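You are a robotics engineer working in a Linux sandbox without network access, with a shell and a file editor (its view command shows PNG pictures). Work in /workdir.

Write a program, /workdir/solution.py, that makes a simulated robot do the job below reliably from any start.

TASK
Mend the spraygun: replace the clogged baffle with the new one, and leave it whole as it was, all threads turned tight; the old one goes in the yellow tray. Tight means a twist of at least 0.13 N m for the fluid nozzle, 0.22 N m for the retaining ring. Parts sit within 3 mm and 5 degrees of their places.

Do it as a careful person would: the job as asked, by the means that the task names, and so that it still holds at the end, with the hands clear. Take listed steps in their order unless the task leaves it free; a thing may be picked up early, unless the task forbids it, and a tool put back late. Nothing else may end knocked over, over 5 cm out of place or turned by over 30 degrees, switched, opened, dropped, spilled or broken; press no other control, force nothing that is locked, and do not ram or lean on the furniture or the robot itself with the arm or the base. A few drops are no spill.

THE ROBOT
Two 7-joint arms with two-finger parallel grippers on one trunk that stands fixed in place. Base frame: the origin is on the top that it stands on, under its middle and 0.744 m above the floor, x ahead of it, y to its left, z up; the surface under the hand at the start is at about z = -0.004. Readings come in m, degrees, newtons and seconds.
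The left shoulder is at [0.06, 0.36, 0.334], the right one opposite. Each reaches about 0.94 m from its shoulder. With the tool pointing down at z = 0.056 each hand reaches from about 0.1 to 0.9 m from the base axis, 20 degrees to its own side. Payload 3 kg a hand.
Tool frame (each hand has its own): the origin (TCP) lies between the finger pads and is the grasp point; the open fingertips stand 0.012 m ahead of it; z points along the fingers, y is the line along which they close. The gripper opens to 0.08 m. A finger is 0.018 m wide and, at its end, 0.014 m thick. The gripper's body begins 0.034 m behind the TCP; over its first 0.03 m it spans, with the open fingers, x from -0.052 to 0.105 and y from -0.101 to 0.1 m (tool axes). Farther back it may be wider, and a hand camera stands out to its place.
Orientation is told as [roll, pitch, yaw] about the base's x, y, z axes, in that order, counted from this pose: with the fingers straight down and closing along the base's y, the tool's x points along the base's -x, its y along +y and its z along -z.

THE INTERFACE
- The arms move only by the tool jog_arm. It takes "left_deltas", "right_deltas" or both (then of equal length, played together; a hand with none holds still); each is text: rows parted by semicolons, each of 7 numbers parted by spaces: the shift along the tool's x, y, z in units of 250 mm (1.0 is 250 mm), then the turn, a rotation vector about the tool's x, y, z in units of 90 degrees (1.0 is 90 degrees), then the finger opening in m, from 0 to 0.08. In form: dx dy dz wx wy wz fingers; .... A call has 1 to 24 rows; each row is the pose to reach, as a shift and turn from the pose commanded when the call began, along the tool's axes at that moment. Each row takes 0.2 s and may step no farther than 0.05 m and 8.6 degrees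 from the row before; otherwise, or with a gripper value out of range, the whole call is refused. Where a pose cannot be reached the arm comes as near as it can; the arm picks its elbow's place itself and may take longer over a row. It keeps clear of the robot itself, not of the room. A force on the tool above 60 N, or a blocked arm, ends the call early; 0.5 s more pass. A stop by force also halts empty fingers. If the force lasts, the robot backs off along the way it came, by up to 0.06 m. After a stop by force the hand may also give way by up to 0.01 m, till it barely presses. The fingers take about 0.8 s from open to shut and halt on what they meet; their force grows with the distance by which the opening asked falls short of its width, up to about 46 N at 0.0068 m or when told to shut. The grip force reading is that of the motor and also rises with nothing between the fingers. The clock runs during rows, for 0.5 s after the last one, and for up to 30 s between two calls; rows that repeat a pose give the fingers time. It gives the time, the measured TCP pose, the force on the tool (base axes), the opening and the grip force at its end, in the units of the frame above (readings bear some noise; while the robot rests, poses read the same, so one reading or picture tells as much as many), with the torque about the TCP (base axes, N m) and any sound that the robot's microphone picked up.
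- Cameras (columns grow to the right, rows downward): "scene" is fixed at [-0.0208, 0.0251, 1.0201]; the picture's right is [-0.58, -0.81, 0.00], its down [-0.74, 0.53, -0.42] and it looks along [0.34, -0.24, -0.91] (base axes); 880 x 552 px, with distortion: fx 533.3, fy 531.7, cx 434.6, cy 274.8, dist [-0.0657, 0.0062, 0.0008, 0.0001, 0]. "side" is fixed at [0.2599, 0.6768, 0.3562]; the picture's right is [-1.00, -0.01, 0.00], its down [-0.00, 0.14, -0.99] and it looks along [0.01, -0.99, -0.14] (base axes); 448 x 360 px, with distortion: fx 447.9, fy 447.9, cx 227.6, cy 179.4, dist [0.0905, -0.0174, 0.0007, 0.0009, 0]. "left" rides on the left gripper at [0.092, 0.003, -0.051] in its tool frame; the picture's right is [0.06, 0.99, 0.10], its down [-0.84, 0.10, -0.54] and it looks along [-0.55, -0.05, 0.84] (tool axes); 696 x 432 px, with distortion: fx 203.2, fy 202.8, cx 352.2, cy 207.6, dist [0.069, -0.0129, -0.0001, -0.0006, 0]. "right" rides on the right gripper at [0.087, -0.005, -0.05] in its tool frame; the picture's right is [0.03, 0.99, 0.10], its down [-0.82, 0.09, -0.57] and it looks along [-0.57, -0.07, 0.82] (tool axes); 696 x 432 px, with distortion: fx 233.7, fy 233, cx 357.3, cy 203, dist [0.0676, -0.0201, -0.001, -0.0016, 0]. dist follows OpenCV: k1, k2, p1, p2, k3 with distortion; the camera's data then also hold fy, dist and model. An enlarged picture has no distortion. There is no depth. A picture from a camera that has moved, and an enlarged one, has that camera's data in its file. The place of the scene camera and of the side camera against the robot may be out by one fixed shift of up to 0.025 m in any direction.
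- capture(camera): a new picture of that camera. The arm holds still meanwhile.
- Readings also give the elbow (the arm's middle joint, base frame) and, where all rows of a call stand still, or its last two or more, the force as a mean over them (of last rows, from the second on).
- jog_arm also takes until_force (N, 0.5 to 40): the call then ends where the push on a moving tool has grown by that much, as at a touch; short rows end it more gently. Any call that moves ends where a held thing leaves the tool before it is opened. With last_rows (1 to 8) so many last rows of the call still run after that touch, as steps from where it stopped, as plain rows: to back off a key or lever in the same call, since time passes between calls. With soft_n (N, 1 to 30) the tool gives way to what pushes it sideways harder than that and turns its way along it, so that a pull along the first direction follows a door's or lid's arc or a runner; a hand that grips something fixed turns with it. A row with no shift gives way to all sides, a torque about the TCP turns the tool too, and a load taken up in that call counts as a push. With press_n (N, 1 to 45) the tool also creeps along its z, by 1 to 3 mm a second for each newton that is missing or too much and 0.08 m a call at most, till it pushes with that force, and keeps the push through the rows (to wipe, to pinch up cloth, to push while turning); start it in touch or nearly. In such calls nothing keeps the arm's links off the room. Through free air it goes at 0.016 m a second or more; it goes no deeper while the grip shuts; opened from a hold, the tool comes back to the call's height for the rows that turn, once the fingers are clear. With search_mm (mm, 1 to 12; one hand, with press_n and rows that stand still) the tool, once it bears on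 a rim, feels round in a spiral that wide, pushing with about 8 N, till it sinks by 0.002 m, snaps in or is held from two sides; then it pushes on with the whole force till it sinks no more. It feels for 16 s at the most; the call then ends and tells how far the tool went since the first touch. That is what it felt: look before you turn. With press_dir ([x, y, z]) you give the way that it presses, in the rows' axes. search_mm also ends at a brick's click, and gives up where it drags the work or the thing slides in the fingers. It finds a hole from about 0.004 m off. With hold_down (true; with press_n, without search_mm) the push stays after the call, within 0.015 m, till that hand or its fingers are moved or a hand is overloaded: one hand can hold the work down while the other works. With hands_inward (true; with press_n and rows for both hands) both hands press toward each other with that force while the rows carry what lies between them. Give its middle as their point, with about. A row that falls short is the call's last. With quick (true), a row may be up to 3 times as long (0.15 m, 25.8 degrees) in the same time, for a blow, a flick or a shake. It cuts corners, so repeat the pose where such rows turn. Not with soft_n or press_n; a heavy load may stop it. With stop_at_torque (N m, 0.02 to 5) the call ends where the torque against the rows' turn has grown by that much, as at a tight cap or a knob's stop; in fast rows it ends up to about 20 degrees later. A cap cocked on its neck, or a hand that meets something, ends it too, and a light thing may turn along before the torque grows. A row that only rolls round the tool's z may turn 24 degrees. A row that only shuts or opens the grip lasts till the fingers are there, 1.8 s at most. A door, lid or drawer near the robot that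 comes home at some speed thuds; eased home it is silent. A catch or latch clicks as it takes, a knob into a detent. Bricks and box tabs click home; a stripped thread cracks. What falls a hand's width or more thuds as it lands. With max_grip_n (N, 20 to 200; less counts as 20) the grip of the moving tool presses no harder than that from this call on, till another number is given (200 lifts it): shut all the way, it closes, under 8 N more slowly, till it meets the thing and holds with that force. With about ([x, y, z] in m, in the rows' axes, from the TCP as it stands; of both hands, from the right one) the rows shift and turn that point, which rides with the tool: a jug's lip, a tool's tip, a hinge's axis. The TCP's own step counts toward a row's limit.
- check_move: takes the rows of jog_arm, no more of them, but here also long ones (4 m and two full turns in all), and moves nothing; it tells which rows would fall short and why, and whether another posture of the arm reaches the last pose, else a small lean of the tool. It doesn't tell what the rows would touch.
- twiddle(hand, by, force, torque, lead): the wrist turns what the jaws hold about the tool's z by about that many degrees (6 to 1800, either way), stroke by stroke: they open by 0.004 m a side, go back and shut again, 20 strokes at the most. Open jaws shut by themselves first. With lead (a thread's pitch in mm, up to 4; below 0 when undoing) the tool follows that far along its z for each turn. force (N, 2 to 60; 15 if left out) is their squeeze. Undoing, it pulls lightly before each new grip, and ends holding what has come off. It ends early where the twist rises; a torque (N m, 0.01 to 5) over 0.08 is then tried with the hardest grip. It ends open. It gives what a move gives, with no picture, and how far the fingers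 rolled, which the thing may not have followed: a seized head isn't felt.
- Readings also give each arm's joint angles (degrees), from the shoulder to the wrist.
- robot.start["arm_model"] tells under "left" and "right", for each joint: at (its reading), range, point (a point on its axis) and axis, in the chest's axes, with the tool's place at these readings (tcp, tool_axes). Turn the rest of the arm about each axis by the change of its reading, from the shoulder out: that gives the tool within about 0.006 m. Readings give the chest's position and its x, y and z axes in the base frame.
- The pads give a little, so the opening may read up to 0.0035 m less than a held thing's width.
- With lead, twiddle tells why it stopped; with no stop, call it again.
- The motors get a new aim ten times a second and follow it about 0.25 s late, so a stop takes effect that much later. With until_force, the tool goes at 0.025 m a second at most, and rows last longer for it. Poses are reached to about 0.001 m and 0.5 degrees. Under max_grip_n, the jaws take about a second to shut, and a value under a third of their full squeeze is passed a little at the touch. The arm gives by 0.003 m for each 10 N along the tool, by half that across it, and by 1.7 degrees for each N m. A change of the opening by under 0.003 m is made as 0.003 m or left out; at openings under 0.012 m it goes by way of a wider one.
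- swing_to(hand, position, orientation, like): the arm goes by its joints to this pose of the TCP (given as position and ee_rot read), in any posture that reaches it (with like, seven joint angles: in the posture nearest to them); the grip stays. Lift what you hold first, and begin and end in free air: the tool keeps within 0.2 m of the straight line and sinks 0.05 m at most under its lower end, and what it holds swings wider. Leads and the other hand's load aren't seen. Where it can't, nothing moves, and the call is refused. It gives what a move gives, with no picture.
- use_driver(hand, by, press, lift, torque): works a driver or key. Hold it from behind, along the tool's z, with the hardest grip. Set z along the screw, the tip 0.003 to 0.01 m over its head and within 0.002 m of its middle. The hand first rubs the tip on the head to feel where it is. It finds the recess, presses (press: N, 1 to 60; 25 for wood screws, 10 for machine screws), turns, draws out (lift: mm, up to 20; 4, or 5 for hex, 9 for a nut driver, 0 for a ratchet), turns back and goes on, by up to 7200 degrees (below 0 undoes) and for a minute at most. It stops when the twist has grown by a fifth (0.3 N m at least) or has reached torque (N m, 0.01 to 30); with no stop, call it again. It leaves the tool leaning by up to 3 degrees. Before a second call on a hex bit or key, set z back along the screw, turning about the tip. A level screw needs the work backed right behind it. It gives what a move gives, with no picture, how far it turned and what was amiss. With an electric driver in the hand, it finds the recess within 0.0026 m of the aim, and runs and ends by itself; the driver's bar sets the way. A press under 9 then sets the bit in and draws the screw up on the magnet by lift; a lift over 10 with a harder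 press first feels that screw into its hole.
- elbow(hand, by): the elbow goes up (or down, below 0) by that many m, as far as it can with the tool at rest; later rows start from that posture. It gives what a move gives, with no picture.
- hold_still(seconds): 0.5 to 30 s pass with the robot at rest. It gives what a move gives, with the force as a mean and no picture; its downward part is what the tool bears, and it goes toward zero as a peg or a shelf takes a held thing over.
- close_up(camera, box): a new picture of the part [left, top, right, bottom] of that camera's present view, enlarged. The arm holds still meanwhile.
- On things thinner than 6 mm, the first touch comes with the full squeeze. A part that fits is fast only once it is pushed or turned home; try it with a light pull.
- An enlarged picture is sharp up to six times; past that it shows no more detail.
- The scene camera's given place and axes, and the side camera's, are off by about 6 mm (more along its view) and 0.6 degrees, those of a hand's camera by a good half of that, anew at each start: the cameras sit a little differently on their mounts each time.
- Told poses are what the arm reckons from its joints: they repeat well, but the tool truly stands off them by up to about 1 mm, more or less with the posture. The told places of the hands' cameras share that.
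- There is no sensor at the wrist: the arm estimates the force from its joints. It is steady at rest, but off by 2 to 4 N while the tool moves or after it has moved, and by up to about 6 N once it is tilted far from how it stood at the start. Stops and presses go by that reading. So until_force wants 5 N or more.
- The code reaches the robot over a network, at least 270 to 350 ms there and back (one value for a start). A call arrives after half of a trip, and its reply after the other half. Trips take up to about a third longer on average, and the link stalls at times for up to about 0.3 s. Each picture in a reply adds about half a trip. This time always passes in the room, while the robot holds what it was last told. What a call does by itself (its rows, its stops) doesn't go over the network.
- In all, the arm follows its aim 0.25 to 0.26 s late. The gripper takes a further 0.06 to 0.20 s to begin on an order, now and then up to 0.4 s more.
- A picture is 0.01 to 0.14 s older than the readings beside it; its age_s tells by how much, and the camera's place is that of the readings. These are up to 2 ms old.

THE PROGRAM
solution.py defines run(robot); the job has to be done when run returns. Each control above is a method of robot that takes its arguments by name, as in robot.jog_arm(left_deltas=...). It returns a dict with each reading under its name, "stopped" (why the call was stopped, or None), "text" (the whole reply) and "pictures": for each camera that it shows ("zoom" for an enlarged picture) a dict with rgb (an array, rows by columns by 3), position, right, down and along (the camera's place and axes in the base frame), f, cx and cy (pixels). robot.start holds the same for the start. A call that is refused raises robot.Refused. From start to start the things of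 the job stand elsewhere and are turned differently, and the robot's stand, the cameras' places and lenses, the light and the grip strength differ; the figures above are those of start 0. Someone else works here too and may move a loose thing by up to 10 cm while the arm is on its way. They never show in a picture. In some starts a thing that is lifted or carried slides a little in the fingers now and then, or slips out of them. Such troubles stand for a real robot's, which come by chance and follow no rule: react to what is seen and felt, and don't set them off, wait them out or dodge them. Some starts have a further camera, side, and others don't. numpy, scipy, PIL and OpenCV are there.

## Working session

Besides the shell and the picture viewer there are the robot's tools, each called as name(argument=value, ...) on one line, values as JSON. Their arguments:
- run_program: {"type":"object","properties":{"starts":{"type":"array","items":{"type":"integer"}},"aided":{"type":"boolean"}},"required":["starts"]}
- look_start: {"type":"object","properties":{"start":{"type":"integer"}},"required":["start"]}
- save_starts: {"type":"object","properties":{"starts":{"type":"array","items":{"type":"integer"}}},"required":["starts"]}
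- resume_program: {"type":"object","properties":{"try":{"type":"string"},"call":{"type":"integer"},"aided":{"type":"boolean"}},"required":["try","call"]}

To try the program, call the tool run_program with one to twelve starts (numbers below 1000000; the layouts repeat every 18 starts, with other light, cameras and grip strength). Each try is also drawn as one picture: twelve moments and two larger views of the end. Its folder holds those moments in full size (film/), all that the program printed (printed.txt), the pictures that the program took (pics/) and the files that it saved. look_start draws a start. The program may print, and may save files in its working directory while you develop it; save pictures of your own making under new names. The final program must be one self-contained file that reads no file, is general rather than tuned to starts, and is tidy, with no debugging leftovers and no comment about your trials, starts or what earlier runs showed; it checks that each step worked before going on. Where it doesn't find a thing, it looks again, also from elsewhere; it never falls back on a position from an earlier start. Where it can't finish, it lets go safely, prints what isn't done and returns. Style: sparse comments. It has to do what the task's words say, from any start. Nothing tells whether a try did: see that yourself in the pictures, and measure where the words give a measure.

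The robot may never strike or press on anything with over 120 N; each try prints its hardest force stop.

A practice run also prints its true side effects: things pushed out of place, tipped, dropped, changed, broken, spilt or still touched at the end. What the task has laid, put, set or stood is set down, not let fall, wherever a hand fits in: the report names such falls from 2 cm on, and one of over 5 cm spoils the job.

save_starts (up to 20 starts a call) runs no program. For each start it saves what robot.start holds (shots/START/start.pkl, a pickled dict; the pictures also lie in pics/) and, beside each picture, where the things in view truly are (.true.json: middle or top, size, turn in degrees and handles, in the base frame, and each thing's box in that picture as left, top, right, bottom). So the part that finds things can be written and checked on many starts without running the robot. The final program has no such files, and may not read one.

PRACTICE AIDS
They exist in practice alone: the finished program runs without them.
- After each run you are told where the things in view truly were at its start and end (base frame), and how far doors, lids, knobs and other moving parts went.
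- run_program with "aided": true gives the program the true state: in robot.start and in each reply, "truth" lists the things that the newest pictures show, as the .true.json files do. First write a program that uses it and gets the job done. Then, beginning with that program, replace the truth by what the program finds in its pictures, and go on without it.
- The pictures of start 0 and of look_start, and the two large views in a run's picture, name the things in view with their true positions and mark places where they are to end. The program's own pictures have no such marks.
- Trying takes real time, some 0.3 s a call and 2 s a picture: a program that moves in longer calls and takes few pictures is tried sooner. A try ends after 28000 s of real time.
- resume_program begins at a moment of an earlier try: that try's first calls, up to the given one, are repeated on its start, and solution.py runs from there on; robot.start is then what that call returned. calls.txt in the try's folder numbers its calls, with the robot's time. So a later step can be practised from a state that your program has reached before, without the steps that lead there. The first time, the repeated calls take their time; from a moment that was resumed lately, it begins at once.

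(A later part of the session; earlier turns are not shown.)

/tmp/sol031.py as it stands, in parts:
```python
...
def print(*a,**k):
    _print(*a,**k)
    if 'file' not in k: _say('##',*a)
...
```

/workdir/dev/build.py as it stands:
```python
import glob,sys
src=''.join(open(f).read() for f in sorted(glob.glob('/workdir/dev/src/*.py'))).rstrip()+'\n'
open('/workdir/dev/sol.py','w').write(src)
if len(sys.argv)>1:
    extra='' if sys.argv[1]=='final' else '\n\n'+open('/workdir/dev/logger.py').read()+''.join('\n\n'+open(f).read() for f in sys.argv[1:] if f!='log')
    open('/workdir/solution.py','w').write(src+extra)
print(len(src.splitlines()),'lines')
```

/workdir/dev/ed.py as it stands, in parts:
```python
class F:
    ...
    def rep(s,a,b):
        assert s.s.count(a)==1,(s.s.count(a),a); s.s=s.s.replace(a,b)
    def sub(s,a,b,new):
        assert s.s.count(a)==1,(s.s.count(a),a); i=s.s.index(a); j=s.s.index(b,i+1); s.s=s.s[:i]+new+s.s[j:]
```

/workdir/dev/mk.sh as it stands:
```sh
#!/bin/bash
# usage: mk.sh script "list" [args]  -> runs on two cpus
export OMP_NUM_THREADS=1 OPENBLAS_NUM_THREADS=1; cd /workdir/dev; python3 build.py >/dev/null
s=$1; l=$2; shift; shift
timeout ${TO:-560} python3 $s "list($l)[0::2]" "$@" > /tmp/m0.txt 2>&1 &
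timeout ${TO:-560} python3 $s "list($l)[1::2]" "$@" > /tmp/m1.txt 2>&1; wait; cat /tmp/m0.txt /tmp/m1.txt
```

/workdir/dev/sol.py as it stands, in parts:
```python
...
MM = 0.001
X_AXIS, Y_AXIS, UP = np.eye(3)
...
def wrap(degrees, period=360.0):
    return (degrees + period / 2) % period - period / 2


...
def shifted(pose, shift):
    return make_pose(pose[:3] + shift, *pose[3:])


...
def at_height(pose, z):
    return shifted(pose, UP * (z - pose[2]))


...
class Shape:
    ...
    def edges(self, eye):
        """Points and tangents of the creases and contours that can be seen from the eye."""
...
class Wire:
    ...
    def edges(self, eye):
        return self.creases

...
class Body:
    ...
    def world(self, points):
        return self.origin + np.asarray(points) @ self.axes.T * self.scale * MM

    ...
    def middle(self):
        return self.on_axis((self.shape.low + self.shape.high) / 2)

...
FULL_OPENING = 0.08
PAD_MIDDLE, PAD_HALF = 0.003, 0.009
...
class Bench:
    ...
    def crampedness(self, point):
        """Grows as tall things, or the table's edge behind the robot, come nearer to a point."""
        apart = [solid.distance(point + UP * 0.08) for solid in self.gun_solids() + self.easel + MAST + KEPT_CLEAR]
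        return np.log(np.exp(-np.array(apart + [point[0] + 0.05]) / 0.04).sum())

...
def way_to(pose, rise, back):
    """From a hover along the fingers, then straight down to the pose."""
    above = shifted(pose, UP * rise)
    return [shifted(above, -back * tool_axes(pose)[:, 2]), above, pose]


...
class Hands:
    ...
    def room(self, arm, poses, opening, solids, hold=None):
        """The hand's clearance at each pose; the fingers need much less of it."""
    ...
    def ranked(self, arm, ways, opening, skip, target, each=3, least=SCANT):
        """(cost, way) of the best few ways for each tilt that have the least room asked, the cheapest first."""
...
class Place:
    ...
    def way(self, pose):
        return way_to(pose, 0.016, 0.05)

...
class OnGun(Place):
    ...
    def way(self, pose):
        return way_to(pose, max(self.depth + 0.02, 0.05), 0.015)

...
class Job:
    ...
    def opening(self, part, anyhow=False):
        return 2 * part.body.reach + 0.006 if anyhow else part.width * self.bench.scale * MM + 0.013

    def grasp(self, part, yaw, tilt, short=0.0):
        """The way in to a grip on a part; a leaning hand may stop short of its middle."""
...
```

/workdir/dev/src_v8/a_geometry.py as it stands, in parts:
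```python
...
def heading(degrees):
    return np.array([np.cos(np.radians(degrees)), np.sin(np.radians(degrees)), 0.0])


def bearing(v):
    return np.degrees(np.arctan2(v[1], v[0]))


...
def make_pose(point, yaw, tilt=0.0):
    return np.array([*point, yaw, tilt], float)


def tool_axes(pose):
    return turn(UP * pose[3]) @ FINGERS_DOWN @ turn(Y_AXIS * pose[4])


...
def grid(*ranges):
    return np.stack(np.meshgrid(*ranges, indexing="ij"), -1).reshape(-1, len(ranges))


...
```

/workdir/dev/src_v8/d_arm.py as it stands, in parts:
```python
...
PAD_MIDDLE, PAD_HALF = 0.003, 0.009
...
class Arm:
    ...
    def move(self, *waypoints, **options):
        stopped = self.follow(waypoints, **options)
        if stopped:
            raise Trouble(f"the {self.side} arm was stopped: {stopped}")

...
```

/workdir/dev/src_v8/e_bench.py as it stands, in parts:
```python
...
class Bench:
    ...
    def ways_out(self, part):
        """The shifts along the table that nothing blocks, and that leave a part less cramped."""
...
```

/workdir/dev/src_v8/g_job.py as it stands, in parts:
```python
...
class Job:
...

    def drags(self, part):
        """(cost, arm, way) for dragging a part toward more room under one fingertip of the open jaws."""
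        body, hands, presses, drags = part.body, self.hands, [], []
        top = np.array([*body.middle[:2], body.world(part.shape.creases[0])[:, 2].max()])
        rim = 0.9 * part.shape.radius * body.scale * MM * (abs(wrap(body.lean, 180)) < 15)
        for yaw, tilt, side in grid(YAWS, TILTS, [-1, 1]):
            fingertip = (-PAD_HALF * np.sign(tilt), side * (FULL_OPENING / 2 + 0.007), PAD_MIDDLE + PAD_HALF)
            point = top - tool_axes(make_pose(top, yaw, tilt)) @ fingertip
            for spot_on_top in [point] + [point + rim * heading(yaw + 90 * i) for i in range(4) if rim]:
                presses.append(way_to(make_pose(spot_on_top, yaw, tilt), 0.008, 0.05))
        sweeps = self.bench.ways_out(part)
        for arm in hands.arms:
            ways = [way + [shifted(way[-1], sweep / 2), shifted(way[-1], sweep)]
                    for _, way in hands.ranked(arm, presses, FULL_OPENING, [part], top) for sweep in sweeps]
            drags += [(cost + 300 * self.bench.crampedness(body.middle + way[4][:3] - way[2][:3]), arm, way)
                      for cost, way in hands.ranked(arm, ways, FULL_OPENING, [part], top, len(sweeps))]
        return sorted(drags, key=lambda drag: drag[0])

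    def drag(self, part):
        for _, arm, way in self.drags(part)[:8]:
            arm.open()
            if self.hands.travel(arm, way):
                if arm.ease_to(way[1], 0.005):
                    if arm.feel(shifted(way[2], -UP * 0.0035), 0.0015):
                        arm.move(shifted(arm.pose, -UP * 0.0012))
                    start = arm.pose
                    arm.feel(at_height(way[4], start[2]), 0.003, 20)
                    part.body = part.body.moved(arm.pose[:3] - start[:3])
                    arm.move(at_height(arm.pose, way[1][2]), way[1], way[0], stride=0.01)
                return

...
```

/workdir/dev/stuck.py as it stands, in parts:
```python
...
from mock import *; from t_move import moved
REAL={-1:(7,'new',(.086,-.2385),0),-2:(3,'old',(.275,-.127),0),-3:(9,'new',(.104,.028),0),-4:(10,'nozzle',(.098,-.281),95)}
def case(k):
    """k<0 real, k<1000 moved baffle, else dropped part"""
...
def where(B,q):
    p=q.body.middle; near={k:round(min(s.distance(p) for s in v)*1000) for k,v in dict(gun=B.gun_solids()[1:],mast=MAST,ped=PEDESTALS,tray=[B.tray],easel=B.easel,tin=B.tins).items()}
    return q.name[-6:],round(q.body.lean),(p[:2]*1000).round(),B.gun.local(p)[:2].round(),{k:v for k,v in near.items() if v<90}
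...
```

```bash
cd /workdir/dev && python3 - <<'E'
from ed import F
with F('g') as f:
    f.rep('''        """Between the fingers, the load can only slide and pitch."""''','''        """Between the fingers, the load can only slide and pitch. A fit with few edges is easily a false one."""''')
    f.rep('''        return slid if slid.support > kept.support + 0.06 else kept''','''        shown = len(slid.body.edges(view, fingers)[0]) / max(1, len(kept.body.edges(view, fingers)[0]))
        return slid if slid.support * min(1, shown) ** 2 > kept.support + 0.06 else kept''')
    f.rep('''        entry = shifted(pose, UP * (place.depth + 0.004))''','''        entry = shifted(pose, UP * (place.depth + max(place.slack, 0.004)))''')
    f.rep('''            self.hands.failures.append((arm, way[2]))
            arm.move(at_height(arm.pose, max(way[1][2]''','''            self.hands.failures.append((arm, way[2]))
            if not place.depth:
                place.slack = min(place.slack + 0.003, 0.013)
            arm.move(at_height(arm.pose, max(way[1][2]''')
E
cat src/f_hands.py; sed -n 1,75p src/d_arm.py
```

```text
# ---------------------------------------------------------------- moving among the things

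LOOKOUTS = [(0.40, 0.40, 0.45, -100, 12), (0.42, 0.24, 0.43, -150, 10), (0.32, 0.26, 0.43, -35, 15)]
ASIDE, READY = (0.30, 0.66, 0.46, 6, 0), (0.38, 0.06, 0.44, -88, 0)
HIGH = 0.42
YAWS = range(0, 360, 15)
TILTS = (0, -10, 10, -18, 20, -26, 30, 40, 48)
AMPLE, SCANT = 0.02, 0.003
EASY, HOPELESS = 90, 600


def way_to(pose, rise, back):
    """From a hover along the fingers, then straight down to the pose."""
    above = shifted(pose, UP * rise)
    return [shifted(above, -back * tool_axes(pose)[:, 2]), above, pose]


def gaps(clouds, solids):
    """How near each cloud of points comes to any of the solids."""
    middles = clouds.mean(1)
    reach = np.linalg.norm(clouds[0] - middles[0], axis=1).max() + AMPLE
    least = np.full(len(clouds), AMPLE)
    for solid in solids:
        near = (solid.distance(middles) < reach) & (least > -AMPLE)
        if near.any():
            least[near] = np.minimum(least[near], solid.distance(clouds[near]).min(1))
    return least


def crowding(room):
    return 120 * max(0, 1 - room / AMPLE) ** 2


class Hands:
    """Both arms; one works while the other stands aside."""

    def __init__(self, robot, bench):
        readings = dict(robot.start)
        self.bench = bench
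        self.arms = [Arm(robot, side, readings) for side in ("left", "right")]
        self.working = self.arms[0]
        self.failures = []
        self.random = np.random.default_rng(0)
        self.ready = {arm: arm.chain.upright(arm.mirrored(READY)).q for arm in self.arms}
        self.frame = {arm: PEDESTALS + KEPT_CLEAR + [
            Solid.rod(*ends, radius + 0.012)
            for ends, radius in zip(other.chain.upright(other.mirrored(ASIDE)).links, Chain.RADII)]
            for arm, other in (self.arms, self.arms[::-1])}

    def room(self, arm, poses, opening, solids, hold=None):
        """The hand's clearance at each pose; the fingers need much less of it."""
        points, axes = np.array(poses)[:, None, :3], np.array([tool_axes(pose).T for pose in poses])
        solids, hand = solids + MAST + self.frame[arm], points + HAND_SKIN @ axes
        least = [2 * (hand[..., 2].min(1) - self.bench.table), gaps(hand, solids),
                 3 * gaps(points + finger_skin(opening) @ axes, solids)]
        if hold:
            least.append(gaps(points + hold.world(hold.shape.skin[::4]) @ axes, solids))
        return np.min(least, axis=0)

    def slack(self, arm, postures, solids):
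        """The arm's clearance in each posture; there is none where it misses its pose."""
        links = np.array([posture.links for posture in postures])
        balls = np.linspace(links[:, 2:, 0], links[:, 2:, 1], 4, axis=2)
        shoulder = np.linalg.norm(balls[..., None, :] - links[:, None, None, 0], axis=-1).min(-1) - 0.085
        apart = np.min([shoulder, balls[..., 2] - self.bench.table]
                       + [solid.distance(balls) for solid in solids + MAST + self.frame[arm]], axis=0)
        return np.minimum((apart.min(2) - Chain.RADII[2:]).min(1), [-posture.miss or 1 for posture in postures])

    def sees(self, arm, pose, point, solids):
        ahead = (point - pose[:3]) @ tool_axes(pose)
        if not (0.035 < ahead[2] < 0.21 and np.hypot(*ahead[:2]) < 0.8 * ahead[2]):
            return False
        eye = arm.camera.told_at(pose[:3], tool_axes(pose)).origin
        return gaps(point + np.outer(np.linspace(0.15, 1, 25), eye - point)[None], solids + MAST)[0] > 0.006

    def doubt(self, arm, pose):
        """What it costs to be near a pose that has let the arm down before."""
        offsets = [(pose - failed) / [0.03, 0.03, 0.05, 40, 20] for other, failed in self.failures if other is arm]
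        return sum(20 * np.exp(-offset[:3] @ offset[:3]) + 60 * np.exp(-offset @ offset) for offset in offsets)

    def ranked(self, arm, ways, opening, skip, target, each=3, least=SCANT):
        """(cost, way) of the best few ways for each tilt that have the least room asked, the cheapest first."""
        ways = [[make_pose(pose[:3], *arm.unwound(way[-1])[3:]) for pose in way] for way in ways]
        if not ways:
            return []
        solids, kept = self.bench.solids(skip), []
        rooms = self.room(arm, np.vstack(ways), opening, solids).reshape(len(ways), -1).min(1)
        rated = [(way[0][4] ** 2 / 20 + ((way[0][3] - arm.chain.easy_yaw(way[-1])) / 40) ** 2 + crowding(room)
                  + 50 * (not self.sees(arm, way[0], target, solids)) + self.doubt(arm, way[-1]), way)
                 for room, way in zip(rooms, ways) if room > least]
        for cost, way in sorted(rated, key=lambda item: item[0]):
            if cost < HOPELESS and sum(abs(other[0][4] - way[0][4]) < 2 and total < cost + 20
                                       for total, other in kept) < each:
                postures = self.from_ready(arm, self.ready[arm], way)
                slack, spare = self.slack(arm, postures, solids).min(), min(posture.spare for posture in postures)
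                if slack > least:
                    kept.append((cost + crowding(slack) + max(0, 7 - spare) ** 2, way))
        kept.sort(key=lambda item: item[0])
        return [(cost, way) for i, (cost, way) in enumerate(kept)
                if sum(abs(other[0][4] - way[0][4]) < 2 for _, other in kept[:i]) < each]

    def lack(self, arm, q, start, route, way, opening, solids, hold):
        """How much clearance a route lacks, and the joint angles at its end."""
        poses = np.array([start] + arm.steps([start, *route], 0.022, 12))
        covered = np.r_[0, np.cumsum(np.linalg.norm(np.diff(poses[:, :3], axis=0), axis=1))]
        postures = arm.chain.trace(q, [*poses, *way[1:]])
        slack = self.slack(arm, postures, solids)
        lack = 5 * max(0, -slack[-len(way):].min())
        for room in (self.room(arm, poses, opening, solids, hold), slack[:len(poses)]):
            ramps = np.minimum(room[0] + 0.04 * covered, max(room[-1], SCANT) + 0.04 * (covered[-1] - covered))
            lack += np.maximum(np.minimum(ramps, AMPLE) - SCANT - room, 0).sum()
        return lack, postures[len(poses) - 1].q

    def routes(self, arm, q, start, way, opening, load=None, hold=None):
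        """Clear routes to the start of a way, each with the joint angles there.

        Routes that go up, across and down are tried first; then the least bad one is varied.
        """
        solids, goal = self.bench.solids([load]), way[0]
        low = max(start[2], goal[2])
        plain = [np.array([at_height(pose, z) for pose in (start, (start + goal) / 2, goal)] + [goal])
                 for z in [low] + [z for z in (0.13, 0.24, 0.3, 0.37) if z > low + 0.02]]
        plain.append(np.linspace(start, goal, 5)[1:])
        best, least = None, np.inf
        for _ in range(120):
            if plain:
                route = plain.pop(0)
            else:
                route = best.copy()
                change = self.random.normal(0, self.random.uniform(0.3, 1.5), 5) * [0.05, 0.05, 0.05, 25, 8]
                route[:3] += np.outer(self.random.uniform(-0.5, 1, 3).clip(0), change)
                route[:3, 2] = np.minimum(route[:3, 2], max(low, HIGH))
            lack, end = self.lack(arm, q, start, route, way, opening, solids, hold)
            if not lack:
                yield list(route), end
            elif lack < least or best is None:
                best, least = route, lack
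            if best is None and not plain:
                return

    def go(self, arm, way, onward=None, part=None, hold=None):
        """Goes to the start of a way if the robot can follow it, and can then carry the part along the way onward.

        Gives the way that cannot be followed, if any.
        """
        failing = way
        routes = self.routes(arm, arm.joints, arm.pose, way, arm.width, arm.load, arm.load and arm.load.hold)
        for route, q in islice(routes, 2):
            if arm.can_follow(route + way[1:]):
                failing = onward
                if not onward or any(arm.can_follow(route + more + onward[1:]) for more, _ in
                                     islice(self.routes(arm, q, way[0], onward, part.width * MM, part, hold), 2)):
                    return arm.move(*route, stride=0.025 if arm.load else 0.04)
        return failing

    def travel(self, arm, way, *onward):
        """Tells whether the arm got there; if need be, it starts anew from its ready posture."""
        self.use(arm)
        failing = self.go(arm, way, *onward)
        if failing and arm.point[2] < HIGH:
            self.send(arm, READY)
            failing = self.go(arm, way, *onward)
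        if failing:
            self.failures.append((arm, failing[-1]))
        return not failing

    def send(self, arm, left_pose):
        """Takes an arm to a high pose given for the left one, or to its mirror image."""
        pose = arm.mirrored(left_pose)
        if arm.point[2] < HIGH:
            self.come_up(arm)
        q = self.ready[arm] if left_pose is READY else arm.chain.upright(pose).q
        return np.abs(arm.joints - q).max() < 8 or arm.swing(pose, q)

    def come_up(self, arm):
        for _ in range(8):
            if not self.go(arm, [arm.mirrored(READY)]):
                return
            self.edge_out(arm)
        raise Trouble(f"the {arm.side} arm found no way up")

    def edge_out(self, arm):
        """Takes a short step that gives the hand more height and room, and the joints more range."""
        solids, hold = self.bench.solids([arm.load]), arm.load and arm.load.hold
        changes = np.vstack([np.zeros(5), self.random.uniform(-1, 1, (200, 5))]) * [0.03, 0.03, 0.04, 15, 12]
        paths = [arm.pose + np.outer([1 / 3, 2 / 3, 1], change) for change in changes]
        postures = [arm.chain.trace(arm.joints, path)[-1] for path in paths]
        rooms = self.room(arm, np.vstack(paths), arm.width, solids, hold).reshape(len(paths), -1).min(1)
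        rooms = np.minimum(rooms, self.slack(arm, postures, solids))
        worth = changes[:, 2] + rooms + [0.006 * min(posture.spare, 10) for posture in postures]
        hopeful = [paths[i][-1] for i in np.argsort(-worth) if i and rooms[i] >= min(rooms[0], SCANT)]
        for pose in hopeful[:6]:
            if arm.can_follow([pose]):
                arm.ease_to(pose, 0.005)
                return

    def from_ready(self, arm, q, way):
        return arm.chain.trace(q, arm.steps([arm.mirrored(READY), way[0]], 0.07, 35) + way)[-len(way):]

    def choose_postures(self):
        """Swivels each ready posture so that the arm has room at the gun's head, even if it drifts."""
        swivels, head = np.arange(-90, 91, 30), self.bench.head.body.middle
        for arm in self.arms:
            way = way_to(make_pose(head, arm.chain.easy_yaw(head)), 0.03, 0.03)
            options = [arm.chain.upright(arm.mirrored(READY), swivel).q for swivel in swivels]
            slacks = [self.slack(arm, self.from_ready(arm, q, way), self.bench.solids()).min() for q in options]
            worth = np.minimum(ndimage.minimum_filter(slacks, 3), 0.03) - 1e-4 * np.abs(swivels)
            self.ready[arm] = options[worth.argmax()]

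    def use(self, arm):
        other = self.arms[arm is self.arms[0]]
        if arm is not self.working or other.point[2] > HIGH:
            self.send(other, ASIDE)
        self.working = arm
        if arm.point[2] > HIGH:
            self.send(arm, READY)

    def switching(self, arm):
        return 35 * (arm is not self.working and self.working.point[2] < HIGH)

    def rise(self):
        for arm in self.arms:
            if arm.point[2] < HIGH + 0.01:
                arm.move(at_height(arm.pose, HIGH + 0.02))

    def viewpoint(self, point, solids, arms):
        options = [(np.inf, None, None)]
        for back in (0.07, 0.13, 0.19):
            for arm in sorted(arms, key=lambda other: other is not self.working):
                extra = 300 * (back - 0.07) + self.switching(arm)
                if all(option[0] > extra for option in options):
                    ways = [way_to(make_pose(point, yaw, tilt), 0, back)[:1] for yaw in YAWS for tilt in (0, -20, 25)]
                    ways = [way for way in ways if self.sees(arm, way[0], point, solids)]
                    options += [(cost + extra, arm, way)
                                for cost, way in self.ranked(arm, ways, arm.width, (), point, 1)]
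        return min(options, key=lambda option: option[0])[1:]

    def peer_at(self, point, skip, arms):
        """Brings the camera of one of the arms to where it sees a point from near; gives that arm."""
        solids = self.bench.solids(skip)
        for arm in arms:
            if self.sees(arm, arm.pose, point, solids):
                return arm
        for _ in range(5):
            arm, way = self.viewpoint(point, solids, arms)
            if arm is None or self.travel(arm, way):
                return arm
        return None

    def back_off(self):
        """After trouble: frees the working hand from whatever it is at."""
        arm = self.working
        if not arm.load:
            arm.open(max(arm.width + 0.012 * (not arm.opening), 0.03))
        solids, hold = self.bench.solids([arm.load]), arm.load and arm.load.hold
        ends = [arm.pose] + [shifted(arm.pose, 0.06 * way) for way in (UP, -arm.axes[:, 2])]
        rooms = self.room(arm, ends, arm.width, solids, hold)
        if rooms[0] < AMPLE or arm.point[2] < 0.05:
            arm.follow([ends[1 + rooms[1:].argmax()]], 0.008)


# ---------------------------------------------------------------- the robot

class Solid:
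    """An obstacle: a box whose upright corners may be rounded, or only its wall, with padding all round."""

    def __init__(self, centre, half, axes=None, corner=0.0, wall=None, padding=0.0):
        self.centre, self.half = np.array(centre, float), np.array(half, float)
        self.axes = np.eye(3) if axes is None else axes
        self.corner, self.wall, self.padding = corner, wall, padding

    @classmethod
    def between(cls, low, high, origin=(0, 0, 0), axes=None, scale=1.0, corner=0.0):
        low, high = np.array(low) * scale, np.array(high) * scale
        axes = np.eye(3) if axes is None else axes
        return cls(origin + axes @ (low + high) / 2, (high - low) / 2, axes, corner * scale)

    @classmethod
    def post(cls, foot, radius, height, axes=None):
        return cls.between((-radius, -radius, 0), (radius, radius, height), foot, axes, corner=radius)

    @classmethod
    def rod(cls, a, b, radius):
        return cls((a + b) / 2, X_AXIS * np.linalg.norm(b - a) / 2, np.linalg.svd([b - a])[2].T, padding=radius)

    def carried(self, point, axes):
        return Solid(point + axes @ self.centre, self.half, axes @ self.axes, self.corner)

    def filling(self):
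        points = self.centre + grid(*[np.linspace(-1, 1, 11)] * 3) * (self.half + self.padding) @ self.axes.T
        return points[self.contains(points)]

    def contains(self, points):
        return self.distance(points) < 0.4 * MM

    def distance(self, points):
        out = np.abs((points - self.centre) @ self.axes) - self.half
        a, b, up = out[..., 0] + self.corner, out[..., 1] + self.corner, out[..., 2]
        side = np.hypot(np.maximum(a, 0), np.maximum(b, 0)) + np.minimum(np.maximum(a, b), 0) - self.corner
        if self.wall:
            side = np.abs(side + self.wall / 2) - self.wall / 2
        return np.hypot(np.maximum(side, 0), np.maximum(up, 0)) + np.minimum(np.maximum(side, up), 0) - self.padding


def box_skin(low, high, spacing, taper=1.0):
    points = grid(*(np.linspace(a, b, 2 + int((b - a) / spacing)) for a, b in zip(low, high)))
    points = points[np.any(np.isclose(points, low) | np.isclose(points, high), axis=1)]
    points[:, 0] *= np.interp(points[:, 2], (low[2], high[2]), (1, taper))
    return points


FULL_OPENING = 0.08
PAD_MIDDLE, PAD_HALF = 0.003, 0.009
FINGER_SKIN = MM * np.vstack([box_skin((-9, 0, -5), (9, 14, 12), 5), box_skin((-10, 10, -18), (10, 21, -10), 8),
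                              box_skin((-11, 10, -34), (11, 26, -22), 8)])
HAND_SKIN = MM * np.vstack([
    box_skin((-30, -102, -109), (30, 102, -34), 11, taper=0.65), box_skin((-36, 30, -142), (36, 90, -112), 21),
    box_skin((-6, -104, -126), (6, -44, -110), 21), box_skin((-53, -17, -82), (-35, 17, -45), 13),
    *(circle(44, UP * z, 18)[0] for z in (-112, -135, -160)), np.linspace((38, 0, -88), (74, 0, -72), 5),
    *(along_edges([(96, y, -47), (113, y, -69), (89, y, -86), (73, y, -63)], 7)[0] for y in (-15, 0, 15))])
MAST = [Solid.post((0, 0, -0.02), 0.055, 0.062), Solid.post((0, 0, 0.04), 0.047, 0.05),
        Solid.between((-0.108, -0.029, 0.085), (0.076, 0.029, 0.11)),
        Solid.post((-0.002, 0, 0.1), 0.02, 1.0, turn(Y_AXIS * -10.5))]
PEDESTALS = [solid for y in (0.36, -0.36) for solid in (
    Solid.between((-0.1, y - 0.095, -0.02), (0.135, y + 0.095, 0.04), corner=0.05),
    Solid.between((-0.085, y - 0.075, 0.0), (0.13, y + 0.075, 0.15), corner=0.06),
    Solid.post((0.06, y, 0.15), 0.07, 0.1), Solid.post((0.06, y, 0.25), 0.09, 0.16))]
KEPT_CLEAR = [Solid.post((0.06, y, 0.04), 0.099, 0.37) for y in (0.36, -0.36)]
FOOTPLATES = [Solid.between((-0.102, y - 0.097, -0.02), (0.162, y + 0.097, 0.003)) for y in (0.36, -0.36)]


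def finger_skin(opening):
    one = FINGER_SKIN + Y_AXIS * opening / 2
    return np.vstack([one, one * [1, -1, 1]])
```

```bash
cd /workdir/dev && grep -n "def \|^[A-Z_]* =" src/e_bench.py; awk '/def gun_solids/,/def likely_places/' src/e_bench.py | head -120; P=../runs/046_start95/pics; python3 mont.py /tmp/m.png 2 800 $P/315_scene.png $P/316_left.png $P/323_zoom.png $P/000_left.png
```

```text
3:CELL = 0.002
5:GUN_BOXES = [MM * np.array([(back, -half, low), (front, half, high)]) for back, front, half, low, high in (
12:def plan_grid(centre, half_x, half_y, z):
17:def work_area(z):
21:def smoothed(plan, sigma):
25:def unshaded(tones):
31:def peaks(plan, points, apart, least):
40:    def __init__(self):
57:    def seat(self, part, gun=None):
61:    def cap_turn(self, body):
64:    def on_gun(self, body):
67:    def fitted(self):
70:    def stacked(self, part):
75:    def in_tray(self, point, margin=0.0):
79:    def gun_solids(self):
84:    def block_solids(self):
89:    def posts(self, parts):
94:    def solids(self, skip=()):
99:    def crampedness(self, point):
104:    def ways_out(self, part):
115:    def floor(self, point):
122:    def lies(self, part, point):
133:    def head_places(self, views):
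146:    def likely_places(self, part, views):
159:                def at(share, layer):
171:        def backing(point, i):
177:    def find_gun(self, head, views):
188:    def find_tray(self, views, near=None):
210:    def find_easel(self, views):
242:    def set_easel(self, origin, axes, width):
247:    def find_tins(self, views):
256:    def free_spots(self, views):
    def gun_solids(self):
        foot = self.gun.origin - UP * NECK_HEIGHT * self.scale
        return [Solid.between(*box, foot, self.gun.axes, self.scale) for box in GUN_BOXES] + [
            Solid.post(self.gun.on_axis(-30), 0.016 * self.scale, 0.028 * self.scale)]

    def block_solids(self):
        top = self.block.body
        return [Solid.between((-0.027, -0.018, -BLOCK_HEIGHT), (0.027, 0.018, -0.001), top.origin, top.axes,
                              self.scale)] if top else []

    def posts(self, parts):
        return [Solid.post(part.body.on_axis(part.shape.low), (part.shape.radius - 1) * self.scale * MM,
                           (part.shape.high - part.shape.low - 2) * self.scale * MM, part.body.axes)
                for part in parts if part.body]

    def solids(self, skip=()):
        """What a hand must keep clear of, but for the robot itself."""
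        return ((self.gun_solids() if self.gun else []) + self.block_solids() + self.easel + self.tins
                + [self.tray] * bool(self.tray) + self.posts(part for part in self.parts if part not in skip))

    def crampedness(self, point):
        """Grows as tall things, or the table's edge behind the robot, come nearer to a point."""
        apart = [solid.distance(point + UP * 0.08) for solid in self.gun_solids() + self.easel + MAST + KEPT_CLEAR]
        return np.log(np.exp(-np.array(apart + [point[0] + 0.05]) / 0.04).sum())

    def ways_out(self, part):
        """The shifts along the table that nothing blocks, and that leave a part less cramped."""
        skin, middle = part.body.world(part.shape.creases[0]) + UP * 0.002, part.body.middle
        solids, shifts = self.solids([part]) + MAST + PEDESTALS, []
        for direction in range(0, 360, 15):
            path = np.outer(np.arange(7) * 0.01, heading(direction))
            free = np.cumprod(gaps(skin + path[1:, None], solids) > 0).sum()
            if free > 1 and self.crampedness(middle + path[free]) < self.crampedness(middle):
                shifts.append(path[free])
        return shifts

    def floor(self, point):
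        """The point on the table, or on the low thing there, under a point."""
        tops = [self.table + TRAY_FLOOR * self.in_tray(point)]
        tops += [solid.centre[2] + solid.half[2] for solid in self.gun_solids()[:1] + self.block_solids()
                 if solid.distance(np.array([*point[:2], solid.centre[2]])) < 0]
        return np.array([*point[:2], max(tops)])

    def lies(self, part, point):
        """The ways in which a part can rest at about a point."""
        if part is self.block:
            return part.resting(np.array([*point[:2], self.table + BLOCK_HEIGHT * self.scale]), self.scale)
        bodies = part.resting(self.floor(point), self.scale)
        for rest in (self.block, self.new, self.old):
            if part is self.nozzle and rest.body and level_gap(rest.body.origin, point) < 0.03:
                standing = Body(part.shape, rest.body.on_axis(rest.shape.high - part.foot), scale=self.scale)
                bodies[:0] = part.spun(standing)
        return [body for body in bodies if not self.on_gun(body)]

    def head_places(self, views):
        """Where blue and brass lie together in the most views."""
        points = work_area(self.table + (NECK_HEIGHT + 0.017) * self.scale)
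        plans = []
        for view in views:
            tones = view.tones(points)
            plans.append(np.sqrt(smoothed(BLUE.mask(tones), 0.014) * smoothed(BRASS.mask(tones), 0.014)))
        spread = [ndimage.maximum_filter(np.minimum(plan, 0.2), round(0.09 / CELL)) for plan in plans]
        found = [(height, point, i) for i, plan in enumerate(plans)
                 for height, point in peaks((plan == ndimage.maximum_filter(plan, 21)) * (plan > 0.08)
                                            * (plan + sum(spread) - spread[i]), points, 0.02, 0.08)]
        return sorted(found, key=lambda item: -item[0])

    def likely_places(self, part, views):
```

View /tmp/m.png

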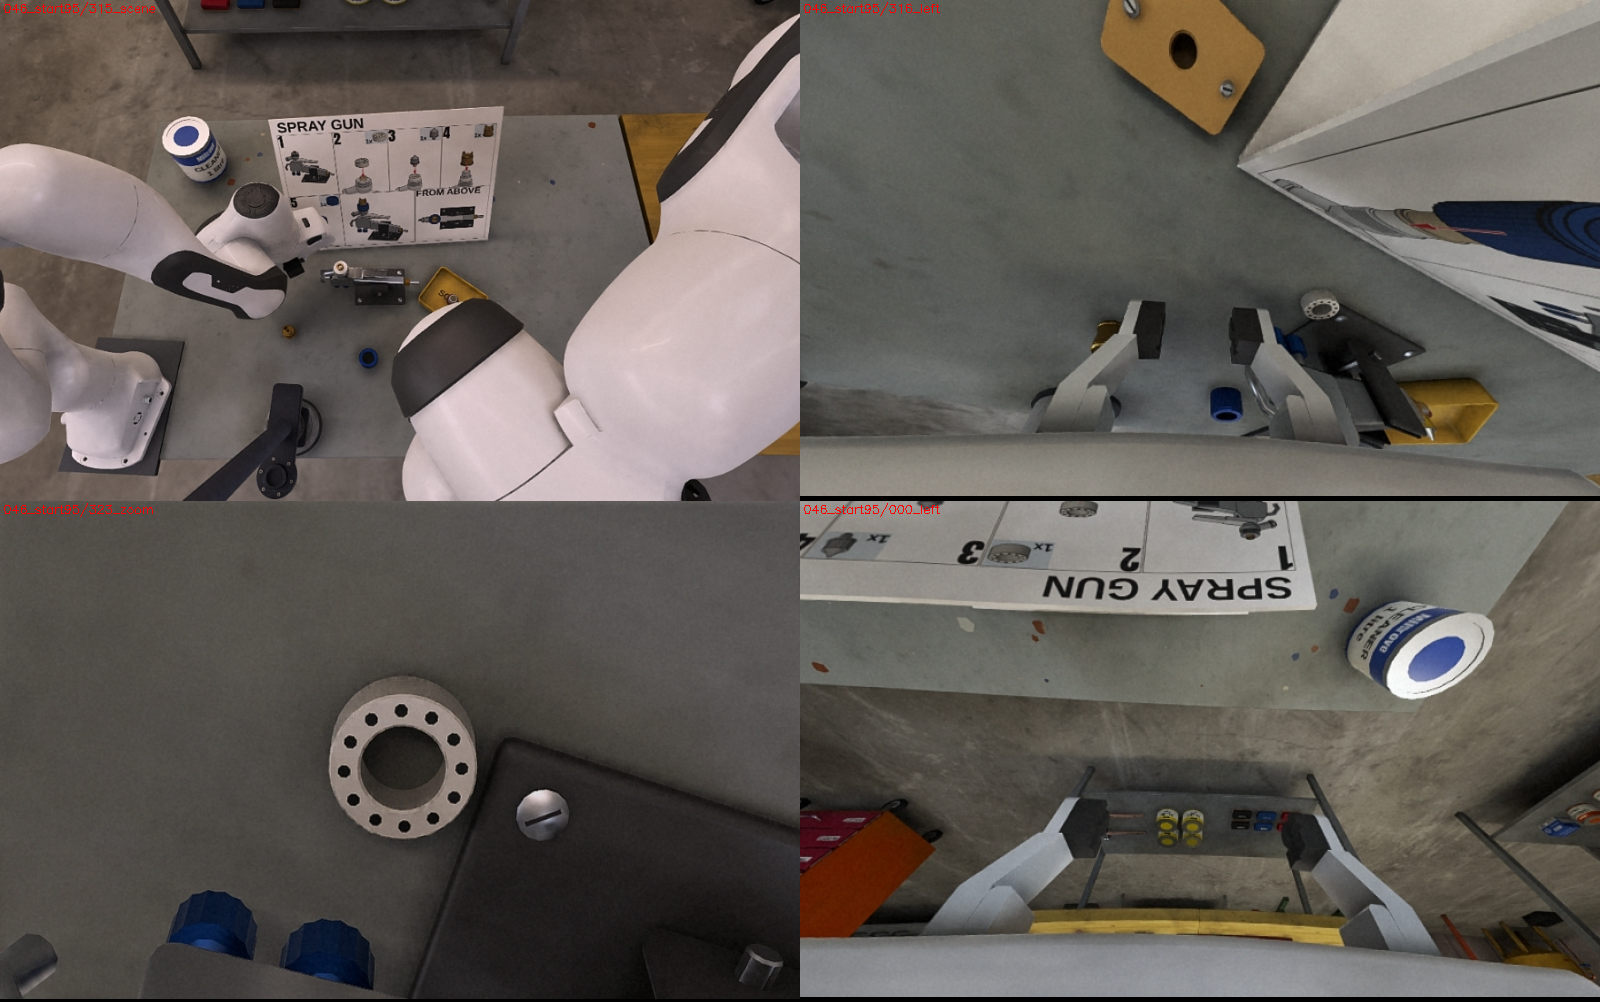

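```bash
cd /workdir/dev && python3 build.py >/dev/null; sed -n 5,10p src/e_bench.py; sed -n 242,246p src/e_bench.py; grep -n "def tool_axes" -A6 src/a_geometry.py src/d_arm.py; grep take_stock ../runs/046_start95/debug.txt; cat > /tmp/t41.py <<'E'
import sys; sys.path.insert(0,'/workdir/dev')
import stuck; from stuck import *
np.set_printoptions(precision=1,suppress=True,linewidth=200)
stuck.REAL[-5]=(5,'new',(.3298,-.0823),0)
R,J,B,q=case(-5); H=J.hands
print(where(B,q),[(e.centre*1000,e.half*1000) for e in B.easel])
solids=B.solids([q]); arm=H.arms[0]
A=grid(range(0,360,5),range(-40,81,4))
for short in (0,.004,.008):
    ways=[J.grasp(q,y,t,short) for y,t in A]
    r=H.room(arm,np.vstack(ways),J.opening(q,True),solids).reshape(len(ways),-1)
    for name,v in (('all',r.min(1)),('last',r[:,2])):
        i=np.argsort(-v)[:4]; print(short,name,[(tuple(A[k].tolist()),round(v[k]*1000,1)) for k in i])
top=np.array([*q.body.middle[:2],q.body.world(q.shape.creases[0])[:,2].max()])
res=[]
for side in (-1,1):
  for k in range(5):
    ways=[]
    for y,t in A:
        f=(-PAD_HALF*np.sign(t),side*(.047),.012); p=top-tool_axes(make_pose(top,y,t))@f+(k<4)*.011*heading(y+90*k)
        ways.append(way_to(make_pose(p,y,t),.008,.05))
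    r=H.room(arm,np.vstack(ways),.08,solids).reshape(len(ways),-1)
    res+=[(round(r[i].min()*1000,1),round(r[i,2]*1000,1),side,k,A[i].tolist()) for i in np.argsort(-r.min(1))[:2]]
for x in sorted(res,reverse=True)[:8]: print(x)
print([(round(bearing(s)),round(np.linalg.norm(s)*1000)) for s in B.ways_out(q)])
E
python3 /tmp/t41.py
```

```text
GUN_BOXES = [MM * np.array([(back, -half, low), (front, half, high)]) for back, front, half, low, high in (
    (17, 129, 42, 0, 5), (54, 93, 19, 0, 74), (65, 80, 26, 0, 26), (-28, 43, 12, 20, 108), (-53, 0, 9, 45, 122),
    (0, 96, 10, 20, 104), (0, 128, 10, 20, 66), (0, 161, 8, 25, 48))]
TRAY_SIZE, TRAY_FLOOR = np.array([0.126, 0.096, 0.024]), 0.004
EASEL_RUN, EASEL_RISE, EASEL_DEPTH = 0.362, 0.627, 0.46

    def set_easel(self, origin, axes, width):
        slope = axes @ turn(X_AXIS * np.degrees(np.arctan2(EASEL_RISE, EASEL_RUN)))
        self.easel = [Solid.between((-0.52, -0.02, -0.25), (0.52, 0.73, 0.01), origin, slope, width),
                      Solid.between((-0.52, 0.25, 0), (0.52, EASEL_DEPTH, 0.45), origin, axes, width)]

src/a_geometry.py:58:def tool_axes(pose):
src/a_geometry.py-59-    return turn(UP * pose[3]) @ FINGERS_DOWN @ turn(Y_AXIS * pose[4])
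src/a_geometry.py-60-
src/a_geometry.py-61-
src/a_geometry.py-62-def shifted(pose, shift):
src/a_geometry.py-63-    return make_pose(pose[:3] + shift, *pose[3:])
src/a_geometry.py-64-
[61] take_stock table -5.2 gun -86.6 [-4.3 17.4  0.   0.   0.   0. ] easel [(array([ 560.6, -157.6,   96.5]), -84)] t 42.5
('baffle', 0, array([330., -82.]), array([ 3., 33.]), {'gun': 25, 'easel': 53}) [(array([ 525.9, -164.6,  105.9]), array([233. , 168. ,  58.2])), (array([ 558.7, -161.1,   95.8]), array([233. ,  47. , 100.8]))]
0 all [((20, 12), np.float64(-3.4)), ((20, 20), np.float64(-4.3)), ((25, 20), np.float64(-4.6)), ((20, 8), np.float64(-4.7))]
0 last [((20, 12), np.float64(-3.1)), ((15, 20), np.float64(-3.9)), ((20, 20), np.float64(-4.3)), ((25, 20), np.float64(-4.6))]
0.004 all [((20, 16), np.float64(-3.2)), ((20, 12), np.float64(-3.5)), ((25, 12), np.float64(-4.7)), ((25, 16), np.float64(-4.8))]
0.004 last [((15, 16), np.float64(-1.4)), ((20, 16), np.float64(-2.2)), ((15, 12), np.float64(-2.9)), ((10, 12), np.float64(-3.1))]
0.008 all [((25, 12), np.float64(-4.9)), ((20, 12), np.float64(-4.9)), ((30, 12), np.float64(-5.2)), ((20, 16), np.float64(-6.0))]
0.008 last [((5, 16), np.float64(-2.3)), ((10, 16), np.float64(-2.6)), ((15, 16), np.float64(-3.7)), ((0, 16), np.float64(-3.9))]
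(np.float64(7.3), np.float64(7.3), 1, 0, [5, 12])
(np.float64(7.0), np.float64(7.0), 1, 3, [5, 28])
(np.float64(6.6), np.float64(6.6), 1, 3, [10, 28])
(np.float64(5.3), np.float64(5.3), 1, 4, [10, 28])
(np.float64(5.1), np.float64(5.1), 1, 0, [0, 16])
(np.float64(4.9), np.float64(4.9), 1, 4, [10, 20])
(np.float64(4.0), np.float64(4.5), 1, 1, [15, 28])
(np.float64(4.0), np.float64(4.0), -1, 1, [355, 20])
[(0, 40), (15, 40), (30, 40), (45, 50), (60, 60), (75, 60), (90, 60), (105, 60), (120, 60), (135, 60)]
```

```bash
cd /workdir/dev && python3 - <<'E'
from ed import F
with F('g') as f:
    f.sub('    def drags(self, part):','    def drag(self, part):','''    def drags(self, part):
        """(cost, arm, way) for dragging a part toward more room under one fingertip of the open jaws."""
        body, hands, sweeps, drags = part.body, self.hands, self.bench.ways_out(part), []
        top = np.array([*body.middle[:2], body.world(part.shape.creases[0])[:, 2].max()])
        rim = 0.9 * part.shape.radius * body.scale * MM * (abs(wrap(body.lean, 180)) < 15)

        def presses(tilt):
            for yaw, side in grid(range(0, 360, 5), [-1, 1]):
                fingertip = (-PAD_HALF * np.sign(tilt), side * (FULL_OPENING / 2 + 0.007), PAD_MIDDLE + PAD_HALF)
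                point = top - tool_axes(make_pose(top, yaw, tilt)) @ fingertip
                for spot_on_top in [point] + [point + rim * heading(yaw + 90 * i) for i in range(4) if rim]:
                    yield way_to(make_pose(spot_on_top, yaw, tilt), 0.008, 0.05)

        for arm in hands.arms:
            ways = [way + [shifted(way[-1], sweep / 2), shifted(way[-1], sweep)] for tilt in range(-30, 61, 6)
                    for _, way in hands.ranked(arm, presses(tilt), FULL_OPENING, [part], top) for sweep in sweeps]
            drags += [(cost + 300 * self.bench.crampedness(body.middle + way[4][:3] - way[2][:3]), arm, way)
                      for cost, way in hands.ranked(arm, ways, FULL_OPENING, [part], top, len(sweeps))]
        return sorted(drags, key=lambda drag: drag[0])

''')
E
cat ed.py; grep -n "def drag" src/g_job.py; sed -i "s/-4:(10,'nozzle',(.098,-.281),95)}/-4:(10,'nozzle',(.098,-.281),95),-5:(5,'new',(.3298,-.0823),0)}/" stuck.py; cat stuck.txt; ./mk.sh stuck.py "[-5,-4,-3,-2,-1]" rake
```

```text
class F:
    def __init__(s,n):
        import glob; s.p=glob.glob('/workdir/dev/src/%s_*.py'%n)[0]; s.s=open(s.p).read()
    def __enter__(s): return s
    def __exit__(s,t,*a):
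        if t is None: open(s.p,'w').write(s.s)
    def rep(s,a,b):
        assert s.s.count(a)==1,(s.s.count(a),a); s.s=s.s.replace(a,b)
    def sub(s,a,b,new):
        assert s.s.count(a)==1,(s.s.count(a),a); i=s.s.index(a); j=s.s.index(b,i+1); s.s=s.s[:i]+new+s.s[j:]
654:    def drags(self, part):
674:    def drag(self, part):
[-1,-2,-3,-4,24,38,186,204,240,23,81,87,99,105,153,189,207,231,239,261,1088,1106,1124,1126,1138,1158,1178,1192,1208,1226,1230,1238,1254,1264,1268,1282,1284,1286,1091,1095,1099,1107,1145,1163,1165,1171,1199,1203,1219,1221,1237,1255,1261,1273,1279,1289]
-5 ok 60@-89/18 42s
-3 ok 60@-90/0 44s
-1 ok 60@-165/-24 26s
freed 3
-4 STUCK nozzle 95 [  98. -281.] [-180.  -35.] {'ped': -14} 3s
-2 ok 59@-174/-18 37s
freed 1
```

```bash
cd /workdir/dev; TO=3400 ./mk.sh stuck.py "$(cat stuck.txt)" rake > /tmp/stuck_out.txt 2>&1; grep -c " ok" /tmp/stuck_out.txt; grep STUCK /tmp/stuck_out.txt
```

```text
Still running in the background as job /tmp/bash_jobs.1000/819cefb18b42 (pid 15515).
```

```bash
cat /tmp/bash_jobs.1000/819cefb18b42/stdout
```

```text
41
81 STUCK baffle 0 [ 78. -19.] [ 110. -117.] {'mast': 25, 'tray': 89} 35s
153 STUCK baffle 0 [93. -6.] [  97. -103.] {'gun': 80, 'mast': 38} 39s
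1138 STUCK baffle 0 [170. -71.] [-20. -10.] {'gun': 16} 38s
1230 STUCK nozzle 95 [124. -26.] [25. 23.] {'gun': 14, 'mast': 72} 8s
1254 STUCK baffle 0 [ 83. -89.] [ 14. -78.] {'gun': 71, 'mast': 67, 'tray': 19} 30@-125/-18 102s
1268 STUCK baffle 90 [305. -42.] [-48.  12.] {'gun': 24, 'easel': 53} 6s
1145 STUCK baffle 0 [ 360. -173.] [-7. 17.] {'gun': 17} 37s
1219 STUCK ir cap 95 [ 57. -69.] [ -1. -69.] {'gun': 64, 'mast': 34} 8s
1261 STUCK baffle 0 [67. 56.] [-37. -27.] {'gun': 26, 'mast': 33} 43s
-4 STUCK nozzle 95 [  98. -281.] [-180.  -35.] {'ped': -14} 3s
1158 STUCK baffle 0 [57. 37.] [108.  32.] {'gun': 22, 'mast': 13} 44s
1286 STUCK nozzle 95 [ 356. -119.] [22. 59.] {'gun': 53, 'easel': 13} 6s
1203 STUCK g ring 0 [100.   3.] [  5. -61.] {'gun': 55, 'mast': 45} 42s
1255 STUCK baffle 0 [ 61. -50.] [-11. -56.] {'gun': 52, 'mast': 24} 45s
1273 STUCK baffle 0 [115.   8.] [-20.  15.] {'gun': 17, 'mast': 61} 45s
```

```bash
cd /workdir/dev; ./mk.sh mock.py "range(18)" | grep -v LIMIT | cut -c1-36; cd .. && python3 dev/build.py dev/debug.py
```

```text
0 OK calls 245 40 fails 0 cpu 10  ri
2 OK calls 245 40 fails 0 cpu 11  ri
4 OK calls 252 42 fails 0 cpu 11  ri
6 OK calls 290 50 fails 0 cpu 29  ri
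8 OK calls 249 42 fails 0 cpu 15  ri
10 OK calls 278 46 fails 0 cpu 18  r
12 OK calls 258 44 fails 0 cpu 35  r
14 OK calls 254 42 fails 0 cpu 26  r
16 OK calls 250 43 fails 0 cpu 18  r
1 OK calls 265 43 fails 0 cpu 13  ri
3 OK calls 245 40 fails 0 cpu 25  ri
5 OK calls 297 51 fails 0 cpu 33  ri
7 OK calls 248 40 fails 0 cpu 24  ri
9 OK calls 258 43 fails 0 cpu 26  ri
11 OK calls 269 45 fails 0 cpu 10  r
13 OK calls 262 46 fails 0 cpu 16  r
15 OK calls 258 43 fails 0 cpu 18  r
17 OK calls 249 41 fails 0 cpu 10  r
2341 lines
```

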